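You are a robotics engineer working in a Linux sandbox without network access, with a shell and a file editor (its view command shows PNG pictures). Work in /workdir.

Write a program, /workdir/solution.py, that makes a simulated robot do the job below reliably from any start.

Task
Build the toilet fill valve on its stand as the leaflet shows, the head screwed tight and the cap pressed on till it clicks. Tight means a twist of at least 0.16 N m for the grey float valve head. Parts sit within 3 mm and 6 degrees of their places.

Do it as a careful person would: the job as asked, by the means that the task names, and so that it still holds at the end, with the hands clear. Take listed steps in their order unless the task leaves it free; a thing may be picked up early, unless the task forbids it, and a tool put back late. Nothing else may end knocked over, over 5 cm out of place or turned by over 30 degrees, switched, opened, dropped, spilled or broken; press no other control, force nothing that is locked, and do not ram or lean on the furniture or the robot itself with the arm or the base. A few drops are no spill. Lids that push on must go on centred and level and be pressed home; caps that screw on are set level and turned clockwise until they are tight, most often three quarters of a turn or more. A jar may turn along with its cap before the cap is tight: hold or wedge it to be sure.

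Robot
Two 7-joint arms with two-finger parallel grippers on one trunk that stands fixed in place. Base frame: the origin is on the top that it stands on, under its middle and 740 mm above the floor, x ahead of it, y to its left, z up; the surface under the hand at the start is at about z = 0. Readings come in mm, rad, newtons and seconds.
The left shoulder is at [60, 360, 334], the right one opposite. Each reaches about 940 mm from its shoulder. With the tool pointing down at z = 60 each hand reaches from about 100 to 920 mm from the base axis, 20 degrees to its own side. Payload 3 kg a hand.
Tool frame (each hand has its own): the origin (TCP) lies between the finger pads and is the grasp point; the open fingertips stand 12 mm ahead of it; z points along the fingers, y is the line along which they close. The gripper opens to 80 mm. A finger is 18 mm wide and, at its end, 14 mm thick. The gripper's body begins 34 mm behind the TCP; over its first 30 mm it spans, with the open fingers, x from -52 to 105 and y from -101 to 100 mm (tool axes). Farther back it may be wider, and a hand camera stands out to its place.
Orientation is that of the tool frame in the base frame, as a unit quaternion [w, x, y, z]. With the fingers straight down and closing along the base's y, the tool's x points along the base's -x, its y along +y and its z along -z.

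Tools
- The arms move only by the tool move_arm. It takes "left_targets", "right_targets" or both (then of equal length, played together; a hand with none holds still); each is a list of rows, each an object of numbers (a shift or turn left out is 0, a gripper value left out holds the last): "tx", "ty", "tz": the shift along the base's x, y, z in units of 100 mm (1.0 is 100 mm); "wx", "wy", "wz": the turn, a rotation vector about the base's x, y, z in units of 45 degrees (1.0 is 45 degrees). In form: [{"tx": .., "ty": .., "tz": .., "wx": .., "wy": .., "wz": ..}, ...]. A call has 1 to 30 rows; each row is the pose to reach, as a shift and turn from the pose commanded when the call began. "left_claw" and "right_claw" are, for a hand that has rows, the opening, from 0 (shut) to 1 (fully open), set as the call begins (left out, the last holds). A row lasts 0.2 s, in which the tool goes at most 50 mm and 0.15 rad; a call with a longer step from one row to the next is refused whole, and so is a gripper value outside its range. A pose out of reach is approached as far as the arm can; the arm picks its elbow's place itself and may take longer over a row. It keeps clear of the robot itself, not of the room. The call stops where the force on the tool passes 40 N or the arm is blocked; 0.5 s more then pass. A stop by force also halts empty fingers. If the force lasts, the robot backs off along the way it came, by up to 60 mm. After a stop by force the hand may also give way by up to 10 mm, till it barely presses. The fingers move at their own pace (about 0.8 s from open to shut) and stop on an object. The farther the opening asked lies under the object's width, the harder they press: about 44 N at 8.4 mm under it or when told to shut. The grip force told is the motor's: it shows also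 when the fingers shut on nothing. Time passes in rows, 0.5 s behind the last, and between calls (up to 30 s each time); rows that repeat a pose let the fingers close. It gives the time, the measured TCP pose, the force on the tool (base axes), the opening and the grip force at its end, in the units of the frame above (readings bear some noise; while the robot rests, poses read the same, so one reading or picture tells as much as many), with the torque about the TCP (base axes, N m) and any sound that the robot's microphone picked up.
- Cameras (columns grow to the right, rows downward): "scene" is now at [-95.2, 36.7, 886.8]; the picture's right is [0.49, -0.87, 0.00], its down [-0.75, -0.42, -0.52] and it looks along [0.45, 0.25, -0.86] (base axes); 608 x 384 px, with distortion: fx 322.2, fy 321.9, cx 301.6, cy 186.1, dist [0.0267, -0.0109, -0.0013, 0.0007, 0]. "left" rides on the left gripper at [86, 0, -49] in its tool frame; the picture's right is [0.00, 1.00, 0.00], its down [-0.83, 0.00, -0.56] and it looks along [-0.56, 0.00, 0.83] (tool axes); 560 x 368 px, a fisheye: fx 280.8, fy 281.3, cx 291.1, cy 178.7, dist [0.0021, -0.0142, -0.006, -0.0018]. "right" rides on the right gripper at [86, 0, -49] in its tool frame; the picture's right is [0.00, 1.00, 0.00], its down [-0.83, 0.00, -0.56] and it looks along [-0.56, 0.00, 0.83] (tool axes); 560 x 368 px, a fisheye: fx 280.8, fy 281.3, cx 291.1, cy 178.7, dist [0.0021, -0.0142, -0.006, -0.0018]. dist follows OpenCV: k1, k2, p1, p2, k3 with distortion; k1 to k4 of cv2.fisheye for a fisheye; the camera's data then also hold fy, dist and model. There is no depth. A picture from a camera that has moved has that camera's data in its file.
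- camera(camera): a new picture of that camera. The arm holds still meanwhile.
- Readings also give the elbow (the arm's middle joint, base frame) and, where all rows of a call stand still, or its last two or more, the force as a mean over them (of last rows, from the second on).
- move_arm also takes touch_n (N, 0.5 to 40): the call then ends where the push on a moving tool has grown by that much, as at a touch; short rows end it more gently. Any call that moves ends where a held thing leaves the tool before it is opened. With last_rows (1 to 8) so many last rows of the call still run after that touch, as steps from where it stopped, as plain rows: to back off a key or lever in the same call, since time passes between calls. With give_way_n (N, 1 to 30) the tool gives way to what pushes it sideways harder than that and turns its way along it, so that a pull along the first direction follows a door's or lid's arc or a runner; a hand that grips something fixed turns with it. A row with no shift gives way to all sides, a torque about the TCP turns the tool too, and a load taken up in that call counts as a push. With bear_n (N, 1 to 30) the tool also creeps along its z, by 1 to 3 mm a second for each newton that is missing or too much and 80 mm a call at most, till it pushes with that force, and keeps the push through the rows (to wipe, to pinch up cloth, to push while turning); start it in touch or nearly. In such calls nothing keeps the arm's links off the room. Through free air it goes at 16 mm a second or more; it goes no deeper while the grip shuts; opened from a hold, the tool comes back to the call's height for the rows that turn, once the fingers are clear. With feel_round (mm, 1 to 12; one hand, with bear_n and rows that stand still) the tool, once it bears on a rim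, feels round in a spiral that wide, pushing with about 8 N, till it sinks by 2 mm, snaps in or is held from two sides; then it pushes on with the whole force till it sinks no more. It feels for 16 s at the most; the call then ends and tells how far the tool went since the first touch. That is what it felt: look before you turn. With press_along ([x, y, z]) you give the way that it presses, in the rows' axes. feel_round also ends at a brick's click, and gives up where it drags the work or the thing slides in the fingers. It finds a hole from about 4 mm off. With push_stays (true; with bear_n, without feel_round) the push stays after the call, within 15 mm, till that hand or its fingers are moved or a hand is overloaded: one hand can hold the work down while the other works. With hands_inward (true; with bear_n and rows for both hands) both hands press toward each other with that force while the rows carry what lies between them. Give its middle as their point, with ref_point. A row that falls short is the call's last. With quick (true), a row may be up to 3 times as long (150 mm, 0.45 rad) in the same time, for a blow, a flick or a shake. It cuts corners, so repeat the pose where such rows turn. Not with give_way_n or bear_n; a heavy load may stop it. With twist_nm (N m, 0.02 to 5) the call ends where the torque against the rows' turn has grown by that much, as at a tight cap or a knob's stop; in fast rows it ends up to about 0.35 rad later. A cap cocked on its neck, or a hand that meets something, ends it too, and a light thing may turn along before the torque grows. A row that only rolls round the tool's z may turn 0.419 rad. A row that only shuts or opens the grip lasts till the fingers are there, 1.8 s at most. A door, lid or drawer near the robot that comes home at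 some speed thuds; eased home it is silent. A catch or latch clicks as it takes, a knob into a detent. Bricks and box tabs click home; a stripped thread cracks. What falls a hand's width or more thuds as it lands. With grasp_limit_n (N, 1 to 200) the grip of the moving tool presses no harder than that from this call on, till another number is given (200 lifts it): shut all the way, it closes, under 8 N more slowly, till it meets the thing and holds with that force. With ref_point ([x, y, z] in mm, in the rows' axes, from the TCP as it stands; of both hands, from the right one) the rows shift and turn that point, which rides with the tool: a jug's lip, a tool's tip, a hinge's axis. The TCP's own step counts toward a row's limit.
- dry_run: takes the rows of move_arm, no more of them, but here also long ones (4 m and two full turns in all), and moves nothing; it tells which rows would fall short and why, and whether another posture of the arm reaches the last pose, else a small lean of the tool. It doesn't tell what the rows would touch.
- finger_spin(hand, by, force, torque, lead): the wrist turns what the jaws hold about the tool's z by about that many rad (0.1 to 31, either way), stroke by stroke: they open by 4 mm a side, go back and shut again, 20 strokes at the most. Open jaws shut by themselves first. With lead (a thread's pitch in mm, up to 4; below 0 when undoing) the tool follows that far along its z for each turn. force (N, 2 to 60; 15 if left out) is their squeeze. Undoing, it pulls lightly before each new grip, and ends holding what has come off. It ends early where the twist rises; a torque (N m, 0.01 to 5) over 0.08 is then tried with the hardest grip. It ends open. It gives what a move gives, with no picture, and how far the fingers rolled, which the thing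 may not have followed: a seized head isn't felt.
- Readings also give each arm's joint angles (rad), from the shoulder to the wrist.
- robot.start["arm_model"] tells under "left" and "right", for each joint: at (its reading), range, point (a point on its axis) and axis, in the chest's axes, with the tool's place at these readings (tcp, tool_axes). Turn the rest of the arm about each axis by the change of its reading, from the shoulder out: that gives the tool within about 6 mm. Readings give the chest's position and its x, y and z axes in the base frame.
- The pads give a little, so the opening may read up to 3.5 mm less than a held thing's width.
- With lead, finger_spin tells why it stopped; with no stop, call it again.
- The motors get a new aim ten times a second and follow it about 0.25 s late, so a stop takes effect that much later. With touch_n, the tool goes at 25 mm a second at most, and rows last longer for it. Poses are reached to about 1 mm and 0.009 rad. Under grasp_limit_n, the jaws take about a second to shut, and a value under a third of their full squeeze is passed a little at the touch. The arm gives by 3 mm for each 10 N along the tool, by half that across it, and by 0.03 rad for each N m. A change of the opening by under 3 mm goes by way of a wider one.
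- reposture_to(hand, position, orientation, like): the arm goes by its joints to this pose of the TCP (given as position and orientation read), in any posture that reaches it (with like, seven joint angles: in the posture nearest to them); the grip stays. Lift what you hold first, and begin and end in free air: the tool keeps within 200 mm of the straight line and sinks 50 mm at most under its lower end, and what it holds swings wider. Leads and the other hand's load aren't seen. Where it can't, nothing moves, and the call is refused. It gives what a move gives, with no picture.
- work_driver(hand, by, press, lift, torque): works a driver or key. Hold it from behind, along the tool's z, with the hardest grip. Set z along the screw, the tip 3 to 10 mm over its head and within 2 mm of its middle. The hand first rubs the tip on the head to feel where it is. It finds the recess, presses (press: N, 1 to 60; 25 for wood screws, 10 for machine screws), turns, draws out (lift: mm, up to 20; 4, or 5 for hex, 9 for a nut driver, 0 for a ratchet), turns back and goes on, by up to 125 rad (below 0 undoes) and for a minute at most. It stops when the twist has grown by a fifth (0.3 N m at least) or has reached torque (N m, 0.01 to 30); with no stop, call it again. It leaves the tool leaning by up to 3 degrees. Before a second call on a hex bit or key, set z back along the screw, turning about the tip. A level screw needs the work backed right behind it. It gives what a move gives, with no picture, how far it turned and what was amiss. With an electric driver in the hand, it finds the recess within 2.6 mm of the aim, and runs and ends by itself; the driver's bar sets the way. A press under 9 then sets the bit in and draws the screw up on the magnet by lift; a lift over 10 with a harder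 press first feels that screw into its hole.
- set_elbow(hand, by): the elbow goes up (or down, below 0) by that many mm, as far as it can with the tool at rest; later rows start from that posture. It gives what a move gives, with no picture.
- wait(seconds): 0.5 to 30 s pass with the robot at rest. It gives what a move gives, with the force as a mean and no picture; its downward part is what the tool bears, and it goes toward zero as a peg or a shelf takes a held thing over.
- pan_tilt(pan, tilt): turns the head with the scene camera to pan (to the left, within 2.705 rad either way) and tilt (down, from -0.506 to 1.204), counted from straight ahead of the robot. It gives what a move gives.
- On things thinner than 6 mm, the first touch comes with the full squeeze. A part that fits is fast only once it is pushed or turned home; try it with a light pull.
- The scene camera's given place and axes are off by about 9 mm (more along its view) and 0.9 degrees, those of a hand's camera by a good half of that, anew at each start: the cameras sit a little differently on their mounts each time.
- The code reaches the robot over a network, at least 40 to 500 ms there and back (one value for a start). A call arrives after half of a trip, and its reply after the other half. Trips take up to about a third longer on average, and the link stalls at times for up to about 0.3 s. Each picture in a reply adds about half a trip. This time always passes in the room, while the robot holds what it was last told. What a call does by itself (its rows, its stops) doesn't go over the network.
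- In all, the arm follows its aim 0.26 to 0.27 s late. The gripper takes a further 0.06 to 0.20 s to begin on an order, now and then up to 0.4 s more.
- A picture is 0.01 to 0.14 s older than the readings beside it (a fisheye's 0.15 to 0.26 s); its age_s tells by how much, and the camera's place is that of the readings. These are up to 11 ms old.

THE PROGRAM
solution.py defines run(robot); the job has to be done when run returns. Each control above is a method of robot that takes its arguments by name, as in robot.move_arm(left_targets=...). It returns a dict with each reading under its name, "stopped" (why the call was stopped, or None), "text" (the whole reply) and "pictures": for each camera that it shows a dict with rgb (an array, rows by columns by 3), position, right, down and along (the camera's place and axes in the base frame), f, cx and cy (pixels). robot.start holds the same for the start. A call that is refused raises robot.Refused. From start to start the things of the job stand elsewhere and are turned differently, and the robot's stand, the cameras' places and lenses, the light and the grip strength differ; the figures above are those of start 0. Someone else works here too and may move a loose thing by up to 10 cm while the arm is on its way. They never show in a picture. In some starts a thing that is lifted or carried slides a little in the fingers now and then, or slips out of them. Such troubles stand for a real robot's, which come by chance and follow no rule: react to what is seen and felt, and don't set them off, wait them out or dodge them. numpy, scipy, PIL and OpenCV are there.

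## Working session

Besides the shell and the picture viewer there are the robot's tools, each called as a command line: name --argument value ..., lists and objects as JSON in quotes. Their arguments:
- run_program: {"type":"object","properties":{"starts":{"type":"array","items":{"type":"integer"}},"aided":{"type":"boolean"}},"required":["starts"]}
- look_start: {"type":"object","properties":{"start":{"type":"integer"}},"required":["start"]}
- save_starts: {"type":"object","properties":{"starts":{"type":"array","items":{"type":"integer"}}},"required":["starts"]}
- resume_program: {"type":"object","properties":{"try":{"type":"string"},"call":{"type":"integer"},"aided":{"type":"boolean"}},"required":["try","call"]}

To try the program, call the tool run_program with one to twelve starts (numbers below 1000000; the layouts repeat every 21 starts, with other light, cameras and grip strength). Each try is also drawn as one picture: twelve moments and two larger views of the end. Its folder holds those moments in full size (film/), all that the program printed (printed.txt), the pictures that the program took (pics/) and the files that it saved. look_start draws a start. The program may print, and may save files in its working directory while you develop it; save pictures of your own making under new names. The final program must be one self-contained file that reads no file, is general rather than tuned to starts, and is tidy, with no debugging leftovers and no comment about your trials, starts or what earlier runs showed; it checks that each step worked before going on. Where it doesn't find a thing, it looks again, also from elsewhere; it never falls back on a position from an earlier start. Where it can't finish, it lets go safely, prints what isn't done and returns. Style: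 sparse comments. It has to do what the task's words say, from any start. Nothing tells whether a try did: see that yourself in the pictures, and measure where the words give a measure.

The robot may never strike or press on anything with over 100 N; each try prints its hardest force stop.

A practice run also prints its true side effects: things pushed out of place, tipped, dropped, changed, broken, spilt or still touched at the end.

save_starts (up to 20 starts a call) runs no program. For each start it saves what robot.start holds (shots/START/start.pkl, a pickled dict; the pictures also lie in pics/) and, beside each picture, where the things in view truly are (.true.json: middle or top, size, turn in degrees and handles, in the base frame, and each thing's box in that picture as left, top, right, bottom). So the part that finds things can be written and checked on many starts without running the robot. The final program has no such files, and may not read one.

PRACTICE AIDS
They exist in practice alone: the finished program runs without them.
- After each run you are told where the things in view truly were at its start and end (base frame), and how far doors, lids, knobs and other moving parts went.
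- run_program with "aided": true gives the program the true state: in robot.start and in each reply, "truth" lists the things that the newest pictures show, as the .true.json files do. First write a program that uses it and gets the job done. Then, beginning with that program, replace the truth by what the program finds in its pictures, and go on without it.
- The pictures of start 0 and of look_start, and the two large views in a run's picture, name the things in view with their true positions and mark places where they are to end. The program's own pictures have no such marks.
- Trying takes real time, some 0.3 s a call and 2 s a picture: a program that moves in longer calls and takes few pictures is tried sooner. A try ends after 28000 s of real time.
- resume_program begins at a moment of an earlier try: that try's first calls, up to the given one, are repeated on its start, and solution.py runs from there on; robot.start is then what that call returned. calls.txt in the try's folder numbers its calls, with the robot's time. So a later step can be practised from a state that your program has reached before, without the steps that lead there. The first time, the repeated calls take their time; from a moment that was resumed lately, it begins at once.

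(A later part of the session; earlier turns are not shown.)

View /workdir/runs/048_start216/film.png

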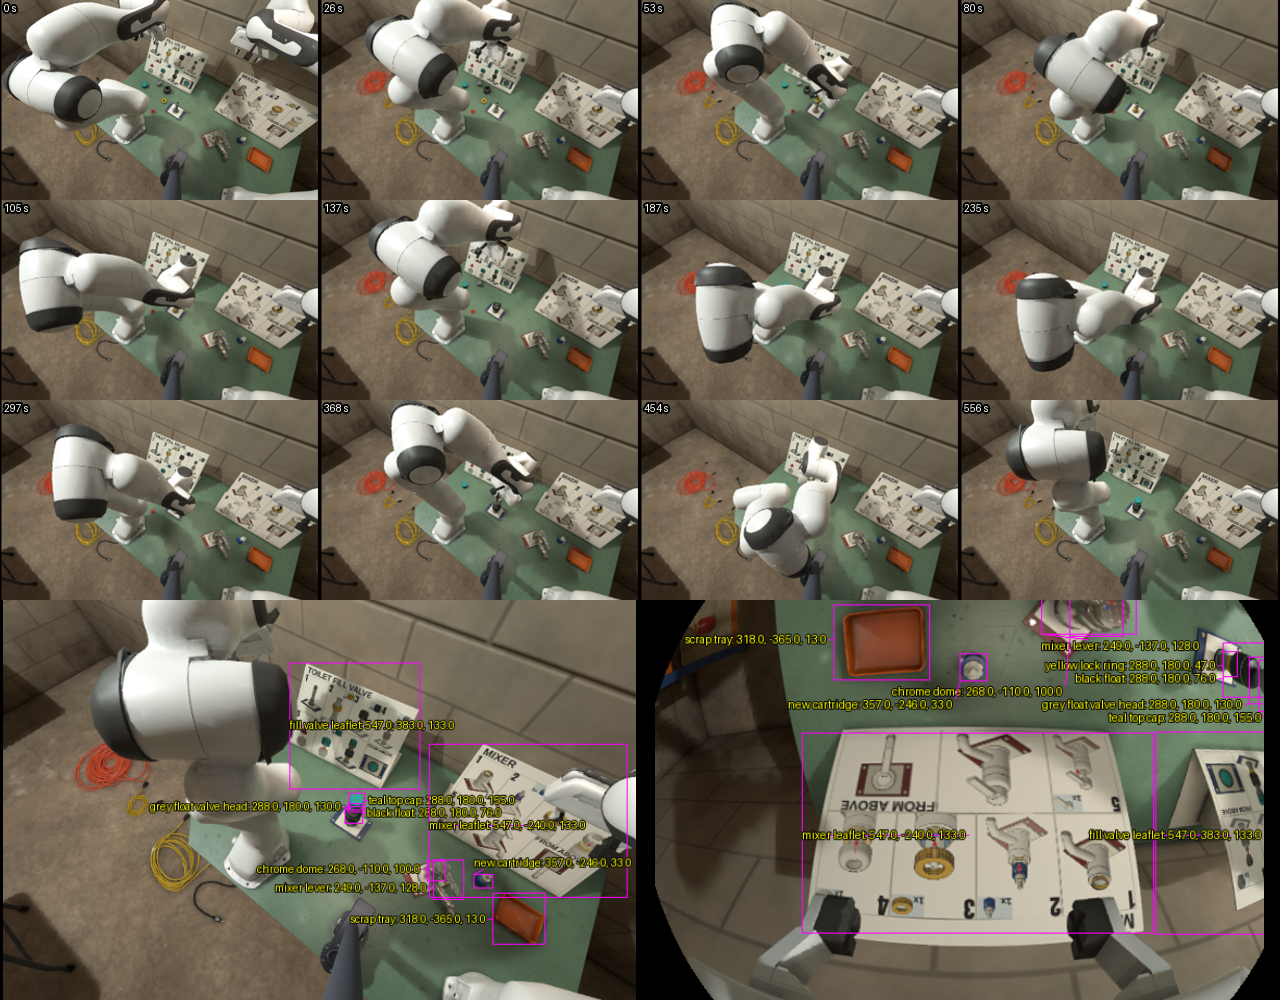

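```bash
cd /workdir && cmp solution.py dev/final_v2.py && echo same && wc -l solution.py && ls runs/048_start216/pics | sed -n '1,5p' && ls runs/048_start216/pics | wc -l && cat runs/048_start216/printed.txt | head -60
```

```text
same
1434 solution.py
000_left.json
000_left.png
000_right.json
000_right.png
000_scene.json
96
Trouble: the diaphragm does not go on.
The fill valve is built.
```

```bash
cd /workdir && sed -n 1,420p solution.py
```

```text
"""Builds the toilet fill valve: lock ring, float, head, diaphragm and cap, in that order.

Lengths are in mm. A hand's pose is (x, y, z, yaw, pitch), its angles in degrees: at 0, 0 the
fingers point down and the camera looks ahead; a positive pitch lowers the camera.
"""
from contextlib import suppress
from copy import copy

import cv2
import numpy as np
from scipy.optimize import least_squares
from scipy.spatial.transform import Rotation

UP = np.array([0.0, 0.0, 1.0])
FLAT = np.array([1.0, 1.0, 0.0])


class Trouble(Exception):
    """A step did not go as it should."""


class Slipped(Trouble):
    """The part is no longer in the fingers."""


class Stuck(Trouble):
    """There is no way to get at the part."""


def unit(v):
    return v / (np.linalg.norm(v, axis=-1, keepdims=True) + 1e-12)


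def ramp(v, low, high):
    return np.clip((v - low) / (high - low), 0, 1)


def wrap(angle):
    return (angle + 180) % 360 - 180


def bearing(v):
    return np.degrees(np.arctan2(v[1], v[0]))


def heading(angle):
    return np.array([np.cos(np.radians(angle)), np.sin(np.radians(angle)), 0.0])


def turn(vector):
    return cv2.Rodrigues(np.asarray(vector, float))[0]


def frame(yaw, pitch):
    """Axes of a thing that is turned about the vertical and then tipped about its own y."""
    return turn(UP * np.radians(yaw)) @ turn([0, np.radians(pitch), 0])


def tool_axes(yaw, pitch):
    return frame(yaw, 180 - pitch)


def box_corners(low, high):
    return np.array(np.meshgrid(*zip(low, high))).reshape(3, -1).T


class Lathed:
    """A round thing, given by its profile of (radius, height) points."""

    def __init__(self, profile):
        self.profile = np.array(profile, float)
        self.radius, self.height = self.profile.max(0)
        self.r0, self.z0 = self.profile[:-1].T
        dr, dz = np.diff(self.profile, axis=0).T
        self.dz = np.where(dz == 0, 1e-3, dz)
        self.slope = dr / self.dz

    def depth(self, eye, points):
        """Distance from the eye to the thing along the rays through the points."""
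        d = unit(points - eye)
        r = self.r0 + self.slope * (eye[2] - self.z0)
        k = self.slope * d[:, 2:]
        a = (d[:, :2] ** 2).sum(1)[:, None] - k * k
        b = (d[:, :2] @ eye[:2])[:, None] - r * k
        square = b * b - a * (eye[:2] @ eye[:2] - r * r)
        root = np.sqrt(np.abs(square))
        t = np.stack([-b - root, -b + root]) / (a + 1e-15)
        along = (eye[2] + t * d[:, 2:] - self.z0) / self.dz
        return np.where((square > 0) & (along >= 0) & (along <= 1) & (t > 0), t, np.inf).min((0, 2))

    def edges(self, eye):
        """Visible edge points, their outward normals, and which of them lie on the outline."""
        start, reach = np.arctan2(eye[1], eye[0]), np.hypot(*eye[:2]) + 1e-6
        points, tangents = [], []
        for r, z in self.profile[self.profile[:, 0] > 0]:
            a = start + np.linspace(0, 2 * np.pi, int(12 + 2 * r), endpoint=False)
            points.append(np.c_[r * np.cos(a), r * np.sin(a), z + 0 * a])
            tangents.append(np.c_[-np.sin(a), np.cos(a), 0 * a])
        for r, z, dz, k in zip(self.r0, self.z0, self.dz, self.slope):
            cosine = (r + k * (eye[2] - z)) / reach
            if abs(cosine) < 1 and abs(dz) > 3:
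                s = np.linspace(0, dz, int(abs(dz) / 2.5) + 2)[1:-1, None]
                for a in start + np.arccos(cosine) * np.array([1, -1]):
                    out = np.array([np.cos(a), np.sin(a), 0])
                    points.append(out * r + UP * z + s * (out * k + UP))
                    tangents.append(out * k + UP + 0 * s)
        points, tangents = np.vstack(points), np.vstack(tangents)
        normals = unit(np.cross(tangents, points - eye))
        one, other = (self.depth(eye, points + s * normals) for s in (0.25, -0.25))
        normals[other > one] *= -1
        far = np.maximum(one, other)
        seen = far > np.linalg.norm(points - eye, axis=1) - 0.7
        return points[seen], normals[seen], np.isinf(far[seen])


class Part(Lathed):
    def __init__(self, name, colour, profile, width, tips, waist, rim, seat, rests):
        super().__init__(profile)
        self.name, self.colour = name, colour
        self.outline = "grey" if colour == "black" else colour  # gloss makes black look grey
        self.width = width  # where it is gripped when upright
        self.tips = tips    # height of the fingertips over its foot when it is gripped upright
        self.waist = waist  # height of the TCP over its foot when it is gripped otherwise
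        self.rim = rim      # height of the edge that its foot has to pass on the way to its seat
        self.seat = seat    # height of its foot in the finished valve
        self.rests = rests  # tilts at which it can lie on the bench

    def lying(self, x, y, yaw, tilt):
        """Foot and axes of the part at rest on the bench with its middle over x, y."""
        axes = frame(yaw, tilt)
        r, z = self.profile.T
        lowest = (z * axes[2, 2] - r * abs(axes[2, 0])).min()
        return np.array([x, y, -lowest]) - axes[:, 2] * FLAT * self.height / 2, axes


RING = Part("lock ring", "yellow",
            [(11.5, 0), (16.4, 0), (16.4, 14), (11.5, 14), (10.3, 12.7), (10.3, 1.3), (11.5, 0)],
            width=33, tips=3, waist=7, rim=125, seat=40, rests=(0, 90))
FLOAT = Part("float", "black",
             [(11.6, 0), (22.6, 0), (26.5, 4.4), (26.6, 30), (26.7, 33.5), (23.8, 42), (11.2, 44.2), (11.6, 0)],
             width=53, tips=22, waist=24, rim=125, seat=54, rests=(0, 90, 180))
HEAD = Part("valve head", "grey",
            [(0, 17.5), (10.3, 17.5), (10.3, 0), (14, 0), (14, 15), (21.4, 15), (21.4, 30), (18, 30),
             (18, 37.5), (15, 37.5), (15, 32.5), (2.7, 32.5), (0, 32.5)],
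            width=43, tips=14, waist=22, rim=125, seat=111, rests=(0, 67, 90, 180))
DIAPHRAGM = Part("diaphragm", "red",
                 [(0, 0), (13.7, 0), (14.4, 0.7), (14.4, 4.2), (5.7, 4.5), (5.7, 18), (5, 19), (0, 19)],
                 width=11, tips=7.5, waist=2, rim=148.5, seat=143.5, rests=(0, 122, 180))
CAP = Part("top cap", "teal",
           [(0, 24), (18.5, 24), (18.5, 0), (21.4, 0), (21.4, 25), (19, 27.3), (0, 27.3)],
           width=43, tips=7, waist=14, rim=148.5, seat=141, rests=(0, 90, 180))
PARTS = (RING, FLOAT, HEAD, DIAPHRAGM, CAP)

STEM = Lathed([(20, 9), (20, 14), (13.5, 14), (13.5, 40), (9.9, 40), (9.9, 123.1), (8.5, 125), (5.8, 125),
               (5.8, 60), (0, 60)])
BASE_PLATE = (42.1, 62.2, 1.9, 2.9)  # half sizes, heights of the near and far edges
WHITE_PLATE = (37.9, 43.9, 7.2, 7.4)


# ---------------------------------------------------------------- seeing

BENCH_TINT = np.array([-0.155, -0.125])  # log(red / green), log(blue / green) against grey
CELL = 2.5
GROUND = np.moveaxis(np.mgrid[-60:700:CELL, -160:840:CELL, 0:1][..., 0], 0, 2)


def finger_boxes(gap):
    """Corners of the blocks that make up the two fingers, in the tool frame."""
    blocks = (((-9, 0, -5), (9, 14, 12)), ((-10, 9, -16), (10, 22, -5)), ((-11, 12, -34), (11, 28, -16)))
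    return [(box_corners(*b) + [0, gap / 2, 0]) * [1, side, 1] for b in blocks for side in (1, -1)]


class Lens:
    """A hand camera's geometry for one picture. The mount is its offset from the TCP and its skew."""

    def __init__(self, picture, tcp, mount):
        u, _, v = np.linalg.svd(np.array([picture["right"], picture["down"], picture["along"]]).T)
        self.told, self.tcp = u @ v, tcp
        self.focal = np.array([picture["f"], picture["fy"]])
        self.centre = np.array([picture["cx"], picture["cy"]])
        self.bend = np.append(np.array(picture["dist"])[::-1], 1)
        self.remount(mount)

    def remount(self, mount):
        self.eye = self.tcp + self.told @ mount[:3]
        self.axes = self.told @ turn(np.radians(mount[3:]))

    def project(self, points):
        q = (points - self.eye) @ self.axes
        r = np.hypot(q[..., 0], q[..., 1]) + 1e-9
        angle = np.minimum(np.arctan2(r, q[..., 2]), 1.4)
        scale = angle * np.polyval(self.bend, angle ** 2) / r
        return q[..., :2] * scale[..., None] * self.focal + self.centre


class View(Lens):
    """A hand camera's picture, with maps that tell how well each pixel fits each colour."""

    def __init__(self, picture, tcp, tool, gap, mount, white=None):
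        super().__init__(picture, tcp, mount)
        self.tool = tool
        self.rgb = picture["rgb"].astype(np.float32)
        self.clear = self._unblocked(gap)
        logs = np.log(cv2.GaussianBlur(self.rgb, (0, 0), 0.8) + 6)
        tint = logs[..., ::2] - logs[..., 1:2]
        if white is None:
            green = (self.clear > 0) & (tint.max(2) < 0) & (tint.sum(2) < -0.15)
            white = np.median(tint[green], axis=0) - BENCH_TINT if green.any() else np.zeros(2)
        self.white = white
        self.maps = self._colours(*np.moveaxis(tint - white, 2, 0), logs.mean(2))

    def _unblocked(self, gap):
        rows, columns = np.indices(self.rgb.shape[:2])
        clear = np.uint8(np.hypot(columns - self.centre[0], rows - self.centre[1]) < 0.98 * self.focal[0])
        body = np.array([(x, y, z) for y in np.linspace(-102, 102, 9) for x, z in ((-19, -33), (19, -33), (19, -90))])
        for corners in finger_boxes(gap) + [body[i:i + 6] for i in range(0, 24, 3)]:
            pixels = self.project(self.tcp + corners @ self.tool.T)
            cv2.fillConvexPoly(clear, cv2.convexHull(np.int32(pixels.round())), 0)
        return np.float32(cv2.erode(clear, np.ones((5, 5)), borderValue=0))

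    def _colours(self, a, b, light):
        maps = {"yellow": ramp(-b, 0.15, 0.35) * ramp(a, -0.09, 0.0) * ramp(-b - a, 0.05, 0.2),
                "red": ramp(a + b, 0.15, 0.35) * ramp(a, 0.2, 0.4),
                "teal": ramp(b - a, 0.15, 0.3) * ramp(-a, 0.15, 0.3) * ramp(-a - 2 * b, 0, 0.15),
                "blue": ramp(b, 0.05, 0.17) * ramp(a + 2 * b, 0, 0.15)}
        plain = np.clip(1 - sum(maps.values()), 0, 1)
        maps["bench"] = plain * ramp(-a, 0.03, 0.07) * ramp(-a - b, 0.06, 0.14)
        light = light - np.average(light, weights=maps["bench"] * self.clear + 1e-4)
        lit = maps["bench"] * ramp(light, -0.95, -0.7)
        weight = np.float32(lit * self.clear + 1e-4)
        light = light - cv2.GaussianBlur(weight * light, (0, 0), 25) / cv2.GaussianBlur(weight, (0, 0), 25)
        neutral = (plain - lit) * ramp(np.abs(a), 0.26, 0.18)
        maps["black"] = neutral * ramp(light, -0.1, -0.4)
        maps["grey"] = neutral * ramp(light, 0.75, 0.5)
        maps["white"] = neutral * ramp(light, 0.1, 0.4)
        return {name: np.float32(m) for name, m in maps.items()}

    def bare_bench(self):
        """The bench's map, with the pale glare that fades into it without an edge."""
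        logs = np.log(cv2.GaussianBlur(self.rgb, (0, 0), 2) + 6)
        smooth = cv2.morphologyEx(logs, cv2.MORPH_GRADIENT, np.ones((5, 5))).max(2) < 0.07
        pale = logs[..., 0] - logs[..., 1] - self.white[0] < 0.02
        patches = cv2.connectedComponents(np.uint8(smooth & pale))[1]
        share = np.bincount(patches.ravel(), self.maps["bench"].ravel()) / np.bincount(patches.ravel())
        return np.maximum(self.maps["bench"], (share[patches] > 0.6) & (patches > 0))

    @staticmethod
    def read(image, pixels, how=cv2.INTER_LINEAR):
        pixels = np.float32(pixels)
        return cv2.remap(image, pixels[..., 0], pixels[..., 1], how)

    def from_above(self, image, height):
        """The image laid out over the bench, as if all in it were at that height."""
        return self.read(image * self.clear, self.project(GROUND + UP * height))

    def fill(self, part, foot, axes):
        """How much more of the part's colour lies just within its outline than just outside."""
        points, normals, outline = part.edges((self.eye - foot) @ axes)
        outline &= np.hypot(*points.T[:2]) > 12
        step = normals[outline] * np.clip(np.linalg.norm(self.eye - foot) / 100, 1.5, 3)
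        pixels = self.project(foot + (points[outline] + np.array([-step, step])) @ axes.T)
        inner, outer = self.read(self.maps[part.outline], pixels)
        clear = self.read(self.clear, pixels).min(0)
        return max((inner - outer) @ clear / max(clear.sum(), 0.3 * len(clear)), 0)

    def find_edges(self, points, normals, outline, colour, reach):
        """For each model edge point: the picture's edge beside it, its normal and its strength."""
        at = self.project(points)
        along = self.project(points + 0.1 * np.cross(unit(points - self.eye), normals)) - at
        across = unit(along[:, ::-1] * [1, -1])
        across *= np.sign((across * (self.project(points + 0.1 * normals) - at)).sum(1))[:, None]
        steps = np.arange(-reach - 2, reach + 2.01, 0.25)
        lines = at[:, None] + across[:, None] * steps[:, None]
        rgb = self.read(self.rgb, lines, cv2.INTER_CUBIC)
        inside = self.read(self.maps[colour], lines)
        sharp = np.linalg.norm(rgb[:, 10:-6] - rgb[:, 6:-10], axis=2) / (rgb.mean((1, 2))[:, None] + 20)
        fall = np.clip(inside[:, :-16] - inside[:, 16:], 0, 1)
        score = sharp * np.where(outline[:, None], 0.15 + fall, 0.3)
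        if reach > 3:
            score = np.minimum(score, 0.1) + 0.3 * fall * outline[:, None]
        steps = steps[8:-8]
        score = score * np.exp(-0.5 * (steps / reach) ** 2)
        i, k = np.arange(len(at)), np.clip(score.argmax(1), 1, len(steps) - 2)
        for _ in range(4):
            k = np.clip(k + (sharp[i, k + 1] > sharp[i, k]) - 1 * (sharp[i, k - 1] > sharp[i, k]), 1, len(steps) - 2)
        left, peak, right = sharp[i, k - 1], sharp[i, k], sharp[i, k + 1]
        offset = steps[k] + 0.125 * np.clip((left - right) / (left - 2 * peak + right - 1e-9), -1, 1)
        strength = ramp(peak, 0.02, 0.12) * (peak >= np.maximum(left, right))
        return at + across * offset[:, None], across, strength * np.where(outline, 0.4 + 0.6 * fall[i, k], 0.4)


def align(start, spread, views, place, edges, reaches):
    """Fits parameters so that the model's edges fall on those in the views.

    place(x) gives the model's origin and axes; edges(eye) lists its edges by colour.
    Returns the parameters and the share of the edges that the pictures bear out.
    """
    start = np.array(start, float)
    x = start.copy()
    for reach in reaches:
        origin, axes = place(x)
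        matches = []
        for view in views:
            for colour, (points, normals, outline) in edges((view.eye - origin) @ axes):
                keep = view.read(view.clear, view.project(origin + points @ axes.T)[None])[0] > 0.5
                if keep.sum() > 3:
                    found = view.find_edges(origin + points[keep] @ axes.T, normals[keep] @ axes.T,
                                            outline[keep], colour, reach)
                    matches.append((view, points[keep], *found, np.where(outline[keep], 1, 0.4)))
        if not matches:
            return x, 0.0

        def misses(y):
            o, a = place(y)
            return np.concatenate([((v.project(o + p @ a.T) - at) * n).sum(1) for v, p, at, n, *_ in matches])

        strength = np.concatenate([m[4] for m in matches])
        soft = max(reach / 4, 0.5)

        def costs(y):
            m = misses(y) / soft
            return np.append(np.sign(m) * np.sqrt(strength * np.log1p(m * m)), (y - start) / spread)

        x = least_squares(costs, x, x_scale=spread, max_nfev=8, ftol=1e-4).x
    return x, (strength * np.exp(-misses(x) ** 2)).sum() / sum(m[5].sum() for m in matches)


def stand_edges(eye, mounted):
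    """Edges of the stand's two plates and stem that the eye sees past the mounted parts."""
    groups = []
    for colour, (*half, foot, top) in (("blue", BASE_PLATE), ("white", WHITE_PLATE)):
        points, normals = [], []
        for i, side in ((0, 1), (0, -1), (1, 1), (1, -1)):
            out, run = np.eye(3)[i] * side, np.eye(3)[1 - i]
            line = out * half[i] + np.linspace(-0.9, 0.9, 24)[:, None] * run * half[1 - i]
            points.append(line + UP * (foot if eye @ out > half[i] else top))
            n = unit(np.cross(run, points[-1] - eye))
            normals.append(n * np.sign(n @ out)[:, None])
        points = np.vstack(points)
        groups.append((colour, (points, np.vstack(normals), np.isinf(STEM.depth(eye, points)))))
    groups = [(c, (p[seen], n[seen], seen[seen])) for c, (p, n, seen) in groups]
    points, normals, outline = STEM.edges(eye)
    upper = (points[:, 2] > 50) & (outline | (np.hypot(*points.T[:2]) < 6))
    groups.append(("grey", (points[upper], normals[upper], outline[upper])))
    for part in mounted:
        foot = UP * part.seat
        groups = [(c, tuple(v[np.isinf(part.depth(eye - foot, e[0] - foot))] for v in e)) for c, e in groups]
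    if HEAD in mounted:
        points, normals, outline = HEAD.edges(eye - UP * HEAD.seat)
        top = (points[:, 2] > 29) & (mounted[-1] is HEAD or np.hypot(*points.T[:2]) > 14.5)
        groups.append(("grey", (points[top] + UP * HEAD.seat, normals[top], outline[top])))
    return [g for g in groups if len(g[1][0])]


def calibrate(views, mount, stand, mounted):
    """Fits the camera's mount and the stand's (x, y, yaw) together. Returns them and the fit."""
    def place(x):
        for view in views:
            view.remount(x[:6])
        return np.append(x[6:8], 0), frame(x[8], 0)

    x, fit = align(np.r_[mount, stand], np.array([5, 5, 5, 0.6, 0.6, 0.6, 10, 10, 5]), views, place,
                   lambda eye: stand_edges(eye, mounted), (16, 12, 8, 5, 3, 2, 2))
    place(x)
    return x[:6], x[6:], fit


def window_mean(image, window):
    return cv2.filter2D(image, -1, np.float32(window / window.sum()), borderType=cv2.BORDER_CONSTANT)


def find_stand(view):
    """The stand's rough (x, y, yaw), or None."""
    blue, white, bench = (view.from_above(view.maps[c], 5) for c in ("blue", "white", "bench"))
    offsets = np.moveaxis(np.mgrid[-95:96:CELL, -95:96:CELL], 0, 2)
    best = (0.35, None)
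    for yaw in range(-90, 90, 6):
        u, v = np.moveaxis(np.abs(offsets @ frame(yaw, 0)[:2, :2]), 2, 0)
        beyond = np.maximum(u - BASE_PLATE[0], v - BASE_PLATE[1])
        score = (window_mean(blue, (beyond < -2) & (v > WHITE_PLATE[1] + 2))
                 * window_mean(white, (u < WHITE_PLATE[0]) & (v < WHITE_PLATE[1]) & (np.hypot(u, v) > 24))
                 * window_mean(bench, (beyond > 3) & (beyond < 12))).clip(0) ** 0.5
        if score.max() > best[0]:
            best = score.max(), np.append(GROUND.reshape(-1, 3)[score.argmax(), :2], yaw)
    return best[1]


def likely_spots(view, part, taken, plate, occupied):
    """Places where a patch of the part's colour and size lies on the bench, each with a score."""
    maps = view.maps
    colour = maps["grey"] * (1 - 0.6 * maps["black"]) if part is HEAD else maps[part.colour]
    height = 0.6 * part.height * (part is not DIAPHRAGM)
    colour, bench = view.from_above(colour, height), np.maximum(view.from_above(maps["bench"], height), plate)
    distance = np.hypot(*np.mgrid[-50:51:CELL, -50:51:CELL]) - part.radius
    around = (distance > 6) & (distance < 16)
    score = ((window_mean(colour, distance < 0) - window_mean(colour, around))
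             * ramp(window_mean(bench, around), 0.15, 0.55))
    score[(view.from_above(taken, height) > 0.5) | occupied] = 0
    spots = []
    while score.max() > 0.2 and len(spots) < 3:
        spots.append((GROUND.reshape(-1, 3)[score.argmax(), :2], score.max()))
        score[np.linalg.norm(GROUND[..., :2] - spots[-1][0], axis=2) < 30] = 0
    return spots


def silhouette(view, shapes):
    """Marks the pixels that these (shape, foot, axes) cover."""
    mask = np.zeros(view.clear.shape, np.float32)
    around = np.array([heading(a) for a in range(0, 360, 20)])
    for shape, foot, axes in shapes:
        rings = shape.profile[:, None, :1] * around + shape.profile[:, None, 1:] * UP
        for pair in zip(rings, rings[1:]):
            pixels = view.project(foot + np.vstack(pair) @ axes.T)
            cv2.fillConvexPoly(mask, cv2.convexHull(np.int32(pixels.round())), 1)
    return mask


def fit_part(part, views, start, spread, place, slack, screens=()):
    """Fits a part that is within about slack mm of the start. Screens are (shape, foot) that may hide it.
```

```bash
cd /workdir && ls runs/048_start216/pics/*.png | xargs -n1 basename | tr '\n' ' '; sed -n 420,950p solution.py
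```

```text
000_left.png 000_right.png 000_scene.png 006_left.png 010_left.png 012_left.png 015_left.png 017_left.png 022_left.png 028_left.png 035_left.png 043_left.png 058_left.png 061_left.png 066_left.png 072_left.png 079_left.png 088_left.png 100_left.png 102_left.png 107_left.png 113_left.png 120_left.png 128_left.png 140_left.png 143_left.png 240_left.png 242_left.png 247_left.png 256_left.png 262_left.png 270_left.png 279_left.png 289_left.png 322_left.png 328_left.png 335_left.png 342_left.png 348_left.png 355_left.png 367_left.png 369_left.png 373_left.png 379_left.png 385_left.png 392_left.png 406_left.png 408_left.png 
    Returns the parameters and a score.
    """
    foot, axes = place(start)

    def edges(eye):
        points, normals, outline = part.edges(eye)
        seen = np.ones(len(points), bool)
        for shape, origin in screens:
            shift = foot - origin
            seen &= (shape.depth(shift + axes @ eye, shift + points @ axes.T)
                     > np.linalg.norm(points - eye, axis=1) - 1)
        return [(part.outline, (points[seen], normals[seen], outline[seen]))] if seen.any() else []

    pixels = slack * views[0].focal[0] / np.linalg.norm(views[0].eye - foot)
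    return align(start, np.array(spread), views, place, edges, np.maximum(pixels * np.array([1, 0.6, 0.3, 0.1]), 2))


# ---------------------------------------------------------------- moving

def line(start, end, step=35.0, swing=7.0):
    """Evenly spaced poses after start, up to end."""
    change = np.subtract(end, start)
    count = int(np.ceil(max(np.linalg.norm(change[:3]) / step, np.linalg.norm(change[3:]) / swing, 1)))
    return [start + change * (i + 1) / count for i in range(count)]


def backed(pose, distance):
    """The pose drawn back along the fingers."""
    return pose - np.r_[tool_axes(*pose[3:])[:, 2] * distance, 0, 0]


def raised(pose, height):
    return np.r_[pose[:2], max(pose[2], height), pose[3:]]


def damped(rates, miss):
    return rates.T @ np.linalg.solve(rates @ rates.T + 1e-4 * np.eye(6), miss)


class Arm:
    """An arm's joints, to foresee where its wrist and forearm will be."""

    BEHIND = np.array([[135], [190], [245]])  # balls along the tool's axis, from the TCP
    BESIDE = np.array([(0, 0), (80, 0), (75, 70), (75, 140), (30, 200), (0, 260)])  # inward and up from the wrist
    RADII = np.array([46, 52, 55, 60, 66, 48, 48, 60, 62])
    SWING = np.array([0, 0, 0, 40, 70, 40, 0, 0, 0])  # the elbow gives way where the last joint runs out

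    def __init__(self, model, chest):
        self.zero, self.limits = np.array(model["at"]), np.array(model["range"]).T
        self.points = np.vstack([model["point"], model["tcp"]]) + chest
        self.axes = np.vstack([model["axis"], model["tool_axes"]])
        self.shoulder = self.points[0]

    def place(self, joints):
        """The joints' points and then the TCP; the joints' axes and then the tool's."""
        points, axes = self.points.copy(), self.axes.copy()
        for i in reversed(range(7)):
            spin = turn(axes[i] * (joints[i] - self.zero[i])).T
            points[i + 1:] = points[i] + (points[i + 1:] - points[i]) @ spin
            axes[i + 1:] = axes[i + 1:] @ spin
        return points, axes

    def solve(self, joints, pose):
        """The joint angles that reach a pose close by with the least change."""
        for _ in range(3):
            points, axes = self.place(joints)
            miss = np.append((pose[:3] - points[7]) / 1000, cv2.Rodrigues(tool_axes(*pose[3:]) @ axes[7:])[0])
            rates = np.c_[np.cross(axes[:7], points[7] - points[:7]) / 1000, axes[:7]].T
            wanted = joints + damped(rates, miss)
            allowed = wanted.clip(*self.limits)
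            free = wanted == allowed
            forced = np.where(free, 0, allowed - joints)
            joints = (joints + forced + damped(rates * free, miss - rates @ forced)).clip(*self.limits)
        return joints

    def balls(self, joints, poses):
        """Middles and radii of the balls that make up wrist and forearm, for each pose of a path."""
        middles, radii = [], []
        for pose in poses:
            joints = self.solve(joints, pose)
            points, axes = self.place(joints)
            inward_and_up = np.sign(self.shoulder[1]) * np.array([-axes[5], axes[4]])
            middles.append(np.vstack([points[7] - self.BEHIND * axes[9], points[5] + self.BESIDE @ inward_and_up]))
            radii.append(self.RADII + self.SWING * (joints[6] in self.limits[:, 6]))
        return np.array(middles), np.array(radii)


class Hand:
    """An arm with its gripper and camera."""

    def __init__(self, robot, side):
        self.robot, self.side = robot, side
        self.arm = Arm(robot.start["arm_model"][side], robot.start["chest position"])
        self.base = self.arm.shoulder * FLAT
        self.sense = np.sign(self.base[1])
        self.snapped = False
        self.hold = None
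        self.way_out = []
        self.aim, self.failed_aims = None, []
        self.note(robot.start)
        self.home = self.pose
        picture = robot.start["pictures"][side]
        told = np.array([picture["right"], picture["down"], picture["along"]])
        self.mount = np.r_[told @ (picture["position"] - self.tcp), 0, 0, 0]
        self.white = None
        self.calibrated = False

    def note(self, reply):
        self.tcp, self.torque, self.gap, self.joints, quaternion = (
            np.array(reply[f"{self.side}_{name}"], float)
            for name in ("position", "wrist_torque", "finger_gap", "joint angles", "orientation"))
        self.axes = Rotation.from_quat(np.roll(quaternion, -1)).as_matrix()
        yaw = self.wrist_yaw(self.tcp, bearing(self.axes[:, 1]) - 90)
        self.pose = np.r_[self.tcp, yaw, np.degrees(np.arctan2(self.axes[:, 2] @ heading(yaw), -self.axes[2, 2]))]
        self.stopped = reply["stopped"]
        heard = " ".join(row for row in reply["text"].splitlines() if row.startswith("heard"))
        if "snap" in heard or "pop" in heard:
            self.snapped = heard.rfind("snap") > heard.rfind("pop")

    def facing(self, point):
        return bearing(point[:2] - self.base[:2])

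    def wrist_yaw(self, point, yaw):
        """The same yaw, counted as the wrist joint's range needs it at that point."""
        middle = self.facing(point) - 45 * self.sense
        return middle + wrap(yaw - middle)

    def arc(self, start, end):
        """Poses after start, up to end, round the arm's base."""
        ends = [np.r_[np.linalg.norm(p[:2] - self.base[:2]), self.facing(p), p[2:]] for p in (start, end)]
        change = ends[1] - ends[0]
        length = np.linalg.norm([change[0], np.radians(change[1]) * max(ends[0][0], ends[1][0]), change[2]])
        count = int(np.ceil(max(length / 35, np.linalg.norm(change[3:]) / 7, 1)))
        steps = (ends[0] + change * (i + 1) / count for i in range(count))
        return [np.r_[(self.base + heading(s[1]) * s[0])[:2], s[2:]] for s in steps]

    def rows(self, poses):
        rows, last = [], np.zeros(3)
        for pose in poses:
            spin = Rotation.from_matrix(tool_axes(*pose[3:]) @ self.axes.T).as_rotvec()
            if np.linalg.norm(spin - last) > np.pi:
                spin *= 1 - 2 * np.pi / np.linalg.norm(spin)
            last = spin
            rows.append(np.r_[(pose[:3] - self.tcp) / 100, spin / (np.pi / 4)])
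        extra = min(int(np.linalg.norm(rows[0][3:]) * 45 / 8), 5)  # a stop may have left the hand askew
        rows = [rows[0] * (i + 1) / (extra + 1) for i in range(extra)] + rows
        return [dict(zip(("tx", "ty", "tz", "wx", "wy", "wz"), row.round(5).tolist())) for row in rows]

    def cramp(self, poses):
        """By how much the wrist comes nearer to the shoulder than it can without a swing of the elbow."""
        most = 0
        for pose in poses:
            along, inward = tool_axes(*pose[3:])[:, 2], (self.base - pose[:3]) * FLAT
            wrist = pose[:3] - 210 * along + 88 * unit(inward - along * (inward @ along))
            most = max(most, 215 - np.linalg.norm(wrist - self.arm.shoulder))
        return most

    def has_failed(self, pose):
        return any(np.all(np.abs(pose - aim) < [10, 10, 10, 20, 4]) for aim in self.failed_aims)

    def might_reach(self, pose):
        """A quick test that the wrist is neither folded against the shoulder nor turned too far."""
        behind = backed(pose, 200)
        return (np.linalg.norm(behind[:2] - self.base[:2]) > 235
                and abs(pose[3] - self.facing(pose) + 45 * self.sense) <= 150)

    def reaches(self, poses):
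        some = [poses[i] for i in np.unique(np.linspace(0, len(poses) - 1, 25).round().astype(int))]
        return "fall short" not in self.robot.dry_run(**{self.side + "_targets": self.rows(some)})["text"]

    def command(self, rows, gap=None, **options):
        """Plays the rows, and tells whether they ran without a stop."""
        if gap is not None:
            options[self.side + "_claw"] = float(np.clip(gap / 80, 0, 1))
        self.note(self.robot.move_arm(**{self.side + "_targets": rows}, **options))
        if self.hold and ("left the tool" in (self.stopped or "") or self.gap < 3):
            raise Slipped(f"the {self.hold.part.name} slipped out of the fingers")
        return not self.stopped

    def follow(self, poses, gap=None, **options):
        for i in range(0, len(poses), 24):
            stretch = poses[i:i + 24]
            if not self.command(self.rows(stretch), gap, **options) or np.linalg.norm(self.tcp - stretch[-1][:3]) > 15:
                raise Trouble(f"the {self.side} arm stopped on its way ({self.stopped or 'out of reach'})")

    def go(self, pose, gap=None, within=4.0):
        """Goes straight to the pose, and corrects till it is that near."""
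        for _ in range(4):
            self.follow(line(self.pose, pose), gap)
            if np.linalg.norm(self.tcp - pose[:3]) < within:
                return

    def travel(self, pose, gap=None):
        self.follow(self.arc(self.pose, np.array(pose, float)), gap)

    def reposture(self, pose):
        """Goes to the pose by the joints, into a posture like the one that the arm began in."""
        quaternion = np.roll(Rotation.from_matrix(tool_axes(*pose[3:])).as_quat(), 1)
        self.note(self.robot.reposture_to(hand=self.side, position=pose[:3].tolist(),
                                          orientation=quaternion.tolist(), like=self.arm.zero.tolist()))

    def feel(self, pose, step, force):
        """Goes to the pose, or till it touches with that force. Tells whether it touched."""
        step = max(step, np.linalg.norm(pose[:3] - self.tcp) / 24)
        return not self.command(self.rows(line(self.pose, pose, step)), touch_n=force)

    def lower(self, depth, step, force):
        return self.feel(self.pose - [0, 0, depth, 0, 0], step, force)

    def spin(self, angle, **options):
        """Turns clockwise on the spot, and tells whether it got all the way."""
        steps = np.linspace(0, angle, int(np.ceil(angle / 10)) + 1)[1:]
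        return self.command([{"wz": float(-s / 45)} for s in steps], **options)

    def stay(self, rows, gap=None, **options):
        self.command([{"tz": 0.0}] * rows, gap, **options)

    def bear(self, force, rows, **options):
        """Creeps down until it pushes with that force."""
        self.stay(rows, bear_n=force, press_along=[0, 0, -1], **options)

    def grip(self):
        self.stay(1, gap=0, grasp_limit_n=200)
        self.stay(2)

    def release(self):
        self.hold = None
        self.stay(4, gap=self.gap + 14)

    def withdraw(self, height):
        """Goes up to that height, by the way it came down."""
        poses = [pose for pose in self.way_out if pose[2] > self.pose[2] + 1] or [self.pose]
        self.follow(line(self.pose, poses[0]) + poses[1:] + line(poses[-1], raised(poses[-1], height)))
        self.way_out = []

    def twist(self):
        """The torque against a clockwise turn, as a mean of several readings."""
        readings = []
        for _ in range(4):
            self.stay(1)
            readings.append(self.torque[2])
        return np.mean(readings)

    def raise_elbow(self):
        self.note(self.robot.set_elbow(hand=self.side, by=300))

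    def look(self):
        picture = self.robot.camera(camera=self.side)["pictures"][self.side]
        view = View(picture, self.tcp, self.axes, self.gap, self.mount, self.white)
        self.white = view.white
        return view


# ---------------------------------------------------------------- what stands where

HAND_BLOCKS = (((-19, -102, -100), (19, 102, -34)), ((-53, -15, -80), (-19, 15, -45)),
               ((74, -15, -80), (95, 15, -47)), ((95, -15, -80), (110, 15, -60)),
               ((19, -15, -100), (80, 15, -66)), ((-44, -18, -160), (44, 18, -100)),
               ((-37, -55, -160), (37, 55, -115)), ((-30, -95, -160), (30, 95, -110)))


def fill_box(corners, spacing):
    spans = zip(corners.min(0), corners.max(0))
    return np.array(np.meshgrid(*(np.linspace(a, b, int((b - a) / spacing) + 2) for a, b in spans))).reshape(3, -1).T


BODY_POINTS = np.vstack([fill_box(np.array(block), 13) for block in HAND_BLOCKS])


def hand_points(gap):
    """Points that fill the hand, in the tool frame."""
    return np.vstack([BODY_POINTS] + [fill_box(corners, 6) for corners in finger_boxes(gap)])


def under(points, chart):
    """The values under the points in a chart of the ground."""
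    cells = np.int32(((points[..., :2] - GROUND[0, 0, :2]) / CELL).round()).clip(0, np.array(chart.shape) - 1)
    return chart[cells[..., 0], cells[..., 1]]


def beyond_post(beside, above):
    """The distance from an upright thing, given how far a point is beside it and how far above its top."""
    return np.hypot(beside.clip(0), above.clip(0)) + np.maximum(beside, above).clip(None, 0)


class Place:
    """Where a loose part rests."""

    def __init__(self, part, x, y, yaw, tilt, floor):
        self.spot, self.tilt, self.floor = np.array([x, y]), tilt, floor
        self.yaw = yaw if tilt % 180 else 0
        self.foot, self.axes = part.lying(x, y, yaw, tilt)
        self.foot[2] += floor
        self.fit = self.fill = 0.0

    @property
    def score(self):
        return self.fit * self.fill

    @property
    def clear(self):
        return self.score > 0.25

    def near(self, other, distance):
        return other is not None and np.linalg.norm(other.spot - self.spot) < distance


class Bench:
    """The stand with the parts on it, the loose parts, and the room between them."""

    def __init__(self, bases):
        self.bases = bases
        self.stand = None  # x, y, yaw
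        self.mounted = []
        self.loose = {}
        self.disturbed = set()  # parts that may no longer stand upright
        self.seen_free = np.any([np.linalg.norm(GROUND - base, axis=2) < 150 for base in bases], axis=0)
        self.inside = None  # how far each cell lies within ground that is not seen to be free
        self.beside = None  # how far each cell lies from a narrow patch of such ground
        self.bulky = None   # whether each cell lies in or next to a patch of it that is too wide for a part

    @property
    def stem(self):
        return np.append(self.stand[:2], 0)

    @property
    def top(self):
        return max([STEM.height] + [part.seat + part.height for part in self.mounted])

    def stack(self):
        return [(STEM, self.stem)] + [(part, self.stem + UP * part.seat) for part in self.mounted]

    def at_turn_of(self, part):
        """The bench as it will be when that part is in the hand to be fitted."""
        later, index = copy(self), PARTS.index(part)
        later.mounted = list(PARTS[:index])
        later.loose = {other: place for other, place in self.loose.items() if other in PARTS[index + 1:]}
        return later

    def beyond_plate(self, points, plate):
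        local = np.abs((points[..., :2] - self.stand[:2]) @ frame(self.stand[2], 0)[:2, :2])
        return (local - plate[:2]).max(-1)

    def refit(self, part, views, spot, yaw, tilt, slack):
        """The part's place as the views show it, within about slack mm of the spot."""
        floor = WHITE_PLATE[3] * (self.beyond_plate(spot, WHITE_PLATE) < 0)

        def place(x):
            found = Place(part, *x, tilt, floor)
            return found.foot, found.axes

        x, fit = fit_part(part, views, [*spot, yaw], [slack, slack, 20], place, slack, self.stack())
        found = Place(part, *x, tilt, floor)
        found.fit, found.fill = fit, np.mean([view.fill(part, *place(x)) for view in views])
        return found

    def resting(self, part, views, spot, tilts):
        """The part's best fit near the spot for each of these tilts."""
        places = []
        for tilt in tilts:
            yaws = range(0, 360, 30) if tilt % 180 else (0,)
            best = max((self.refit(part, views, spot, yaw, tilt, 7) for yaw in yaws), key=lambda place: place.fit)
            places.append(self.refit(part, views, best.spot, best.yaw, tilt, 3))
        return places

    def search(self, view, part, taken):
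        """The likeliest place of the part in the view, or None."""
        disturbed = part in self.disturbed
        on_plate = disturbed & (self.beyond_plate(GROUND, BASE_PLATE) < 0)
        occupied = disturbed and self.bulky & (self.inside > 5)
        places = [(place.score * score, place)
                  for spot, score in likely_spots(view, part, taken, on_plate, occupied)
                  for place in self.resting(part, [view], spot, part.rests if disturbed else (0,))]
        score, place = max(places, key=lambda p: p[0], default=(0, None))
        return place if score > 0.08 else None

    def survey(self, view, parts):
        """Notes the free bench and the loose parts that the view shows. Returns the places found, by part."""
        shapes = [(shape, foot, np.eye(3)) for shape, foot in self.stack()]
        trusted, found = list(shapes), {}
        for part in sorted(parts, key=lambda p: p is HEAD):
            place = self.search(view, part, silhouette(view, shapes))
            if part in self.loose and part not in self.disturbed and not self.loose[part].near(place, 6):
                self.disturbed.add(part)
                place = self.search(view, part, silhouette(view, shapes))
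            if place:
                found[part] = place
                shapes.append((part, place.foot, place.axes))
                if place.clear or part not in self.loose:
                    self.loose[part] = place
                if part not in self.disturbed or not under(place.spot, self.bulky):
                    trusted.append(shapes[-1])
        known = cv2.dilate(silhouette(view, trusted), np.ones((9, 9)))
        self.seen_free |= view.from_above(np.maximum(view.bare_bench(), known), 0) > 0.35
        self.seen_free |= self.beyond_plate(GROUND, BASE_PLATE) < 12
        self.chart()
        return found

    def chart(self):
        blocked = cv2.morphologyEx(np.uint8(~self.seen_free), cv2.MORPH_OPEN, np.ones((7, 7)))
        blocked = cv2.morphologyEx(blocked, cv2.MORPH_CLOSE, np.ones((15, 15)))
        regions = cv2.connectedComponents(1 - blocked)[1]
        blocked = np.uint8(regions != under(self.stem, regions))
        self.inside = CELL * (cv2.distanceTransform(blocked, cv2.DIST_L2, 5)
                              - cv2.distanceTransform(1 - blocked, cv2.DIST_L2, 5))
        narrow = cv2.morphologyEx(blocked, cv2.MORPH_TOPHAT, np.ones((49, 49)))
        narrow = cv2.morphologyEx(narrow, cv2.MORPH_OPEN, np.ones((13, 13)))
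        self.beside = CELL * cv2.distanceTransform(1 - narrow, cv2.DIST_L2, 5)
        self.bulky = cv2.dilate(self.inside, np.ones((49, 49))) > 35

    def clearance(self, points, skip=None):
        """The distance from each point to anything but the bench top and the skipped part.

        What is not seen to be bench counts as a steep hill, which covers the leaning leaflets,
        or as a tall post where it is narrow.
        """
        z = points[..., 2]
        gaps = [np.maximum((z - 2.2 * (under(points, self.inside) + 3)) / 2.4, z - 280),
                beyond_post(under(points, self.beside), z - 170),
                beyond_post(self.beyond_plate(points, BASE_PLATE), z - 5)]
        posts = [(self.stem, r, z) for r, z in STEM.profile[[1, 3, 6]] + [[0, 0], [0, 0], [1.4, 0]]]
        posts += [(self.stem, part.radius, part.seat + part.height) for part in self.mounted]
        posts += [(base, 90, 150) for base in self.bases]
        for part, place in self.loose.items():
            if part is not skip:
                upright = place.tilt % 180 == 0
                reach = np.hypot(part.radius, part.height / 2)
                posts.append((place.spot, part.radius if upright else reach, part.height if upright else 2 * reach))
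        for centre, radius, top in posts:
            gaps.append(beyond_post(np.linalg.norm(points[..., :2] - centre[:2], axis=-1) - radius, z - top))
        return np.min(gaps, axis=0)

    def neighbours(self, part):
        """The other loose parts that may be in the way of this one, the nearest first."""
        place = self.loose[part]
        others = [other for other in self.loose if other is not part and place.near(self.loose[other], 130)]
        return sorted(others, key=lambda other: np.linalg.norm(self.loose[other].spot - place.spot))

    def free_spots(self, base):
        """Clear places on the bench round the arm at that base, the roomy and handy ones first."""
        spots = base + [heading(angle) * reach for angle in range(-80, 56, 15) for reach in range(200, 341, 35)]
        room = np.minimum(self.clearance(spots), np.linalg.norm(spots - self.stem, axis=1) - 55)
        ease = np.minimum(room, 110) - np.abs(np.linalg.norm(spots - base, axis=1) - 320) / 2
        return [spots[i] for i in np.argsort(-ease) if room[i] > 40]

    def room(self, poses, points, skip=None):
        """The least clearance of the hand's points along the poses."""
        least = np.inf
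        for pose in poses[::-1]:
            least = min(least, self.clearance(pose[:3] + points @ tool_axes(*pose[3:]).T, skip).min())
            if least < 0:
                break
        return least

    def arm_room(self, arm, joints, poses):
        """The least clearance of wrist and forearm on a path that begins at these joint angles."""
        middles, radii = arm.balls(joints, poses)
        return (np.minimum(self.clearance(middles), middles[..., 2]) - radii).min()


# ---------------------------------------------------------------- gripping

PITCHES = (-58, -53, -47, -40, -32, -24, -16, -8, 0, 12, 24, 33)
PITCH_RANGE = (-55, 33)  # within which the hand's body clears the bench
SLIDES = ((0, 0, 0), (0, 5, 0), (0, 10, 0), (0, 15, 0), (0, 20, 0), (5, 3, 0), (-5, 3, 0), (0, 0, 15), (0, 0, -15))


def tip_drop(pitch):
    """How far the fingertips reach below the TCP."""
    return 12 * np.cos(np.radians(pitch)) + 9 * abs(np.sin(np.radians(pitch)))


def lowest_height(pitch):
    """The least height of the TCP at which the hand clears what is under it."""
    return max(tip_drop(pitch), -(BODY_POINTS @ tool_axes(0, pitch)[2]).min()) + 2


class Hold:
    """How a part sits in the fingers: the TCP in the part's axes, and the pitch that puts it upright.

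    Without a tilt the hold is a rough one, good only for setting the part down elsewhere as it lay.
    """

    def __init__(self, part, place, pose, tilt):
        self.part, self.rough, self.ready = part, tilt is None, tilt == 0
        if self.rough:
            self.values = np.array([(pose[:2] - place.spot) @ heading(pose[3])[:2], pose[2] - place.floor, pose[4]])
            self.skew, self.tilt = place.yaw - pose[3], place.tilt
            across, along = np.abs(heading(self.skew)[:2]) if place.tilt % 180 else (1, 0)
            self.width = 2 * part.radius * across + part.height * along
        else:
            ahead, _, above = (pose[:3] - place.foot) @ frame(pose[3], tilt)
            self.values = np.array([ahead, above, pose[4] + tilt])
            self.skew, self.tilt = 0, self.values[2] - np.clip(self.values[2], *PITCH_RANGE)
            self.width = 2 * part.radius if tilt else part.width
        self.bias = None  # of the camera's idea of the values

    def pose(self, foot, yaw, tilt=0):
        ahead, above, lean = self.values
        return np.r_[foot + frame(yaw, tilt) @ [ahead, 0, above], yaw, lean - tilt]

    def place(self, hand, values=None):
        ahead, above, lean = self.values if values is None else values
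        axes = hand.axes @ tool_axes(0, lean).T
        return hand.tcp - axes @ [ahead, 0, above], axes

    def setting_down(self, spot, yaw):
        """The hand's pose that sets the part down there, and how the part will then rest."""
        if self.rough:
            return self.pose(spot, yaw), Place(self.part, *spot[:2], yaw + self.skew, self.tilt, 0)
        pose = self.pose(self.part.lying(*spot[:2], yaw, self.tilt)[0], yaw, self.tilt)
        return raised(pose, lowest_height(pose[4])), Place(self.part, *spot[:2], yaw, 90 * round(self.tilt / 90), 0)

    def measure(self, hand):
        """The values as the camera sees them, and the share of the part's edges that bear them out."""
        view, best = hand.look(), (self.values, 0.0)
        for slide in SLIDES:
            x = self.values + slide
            for _ in range(2):
                x, fit = fit_part(self.part, [view], x, [3, 3, 6], lambda x: self.place(hand, x), 3)
            if fit > best[1] + 0.03:
                best = x, fit
            if fit > 0.5:
                break
        return best

    def review(self, hand):
        """Makes up for a slide in the fingers, if the camera shows one."""
        values, fit = self.measure(hand)
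        if fit < 0.33:
```

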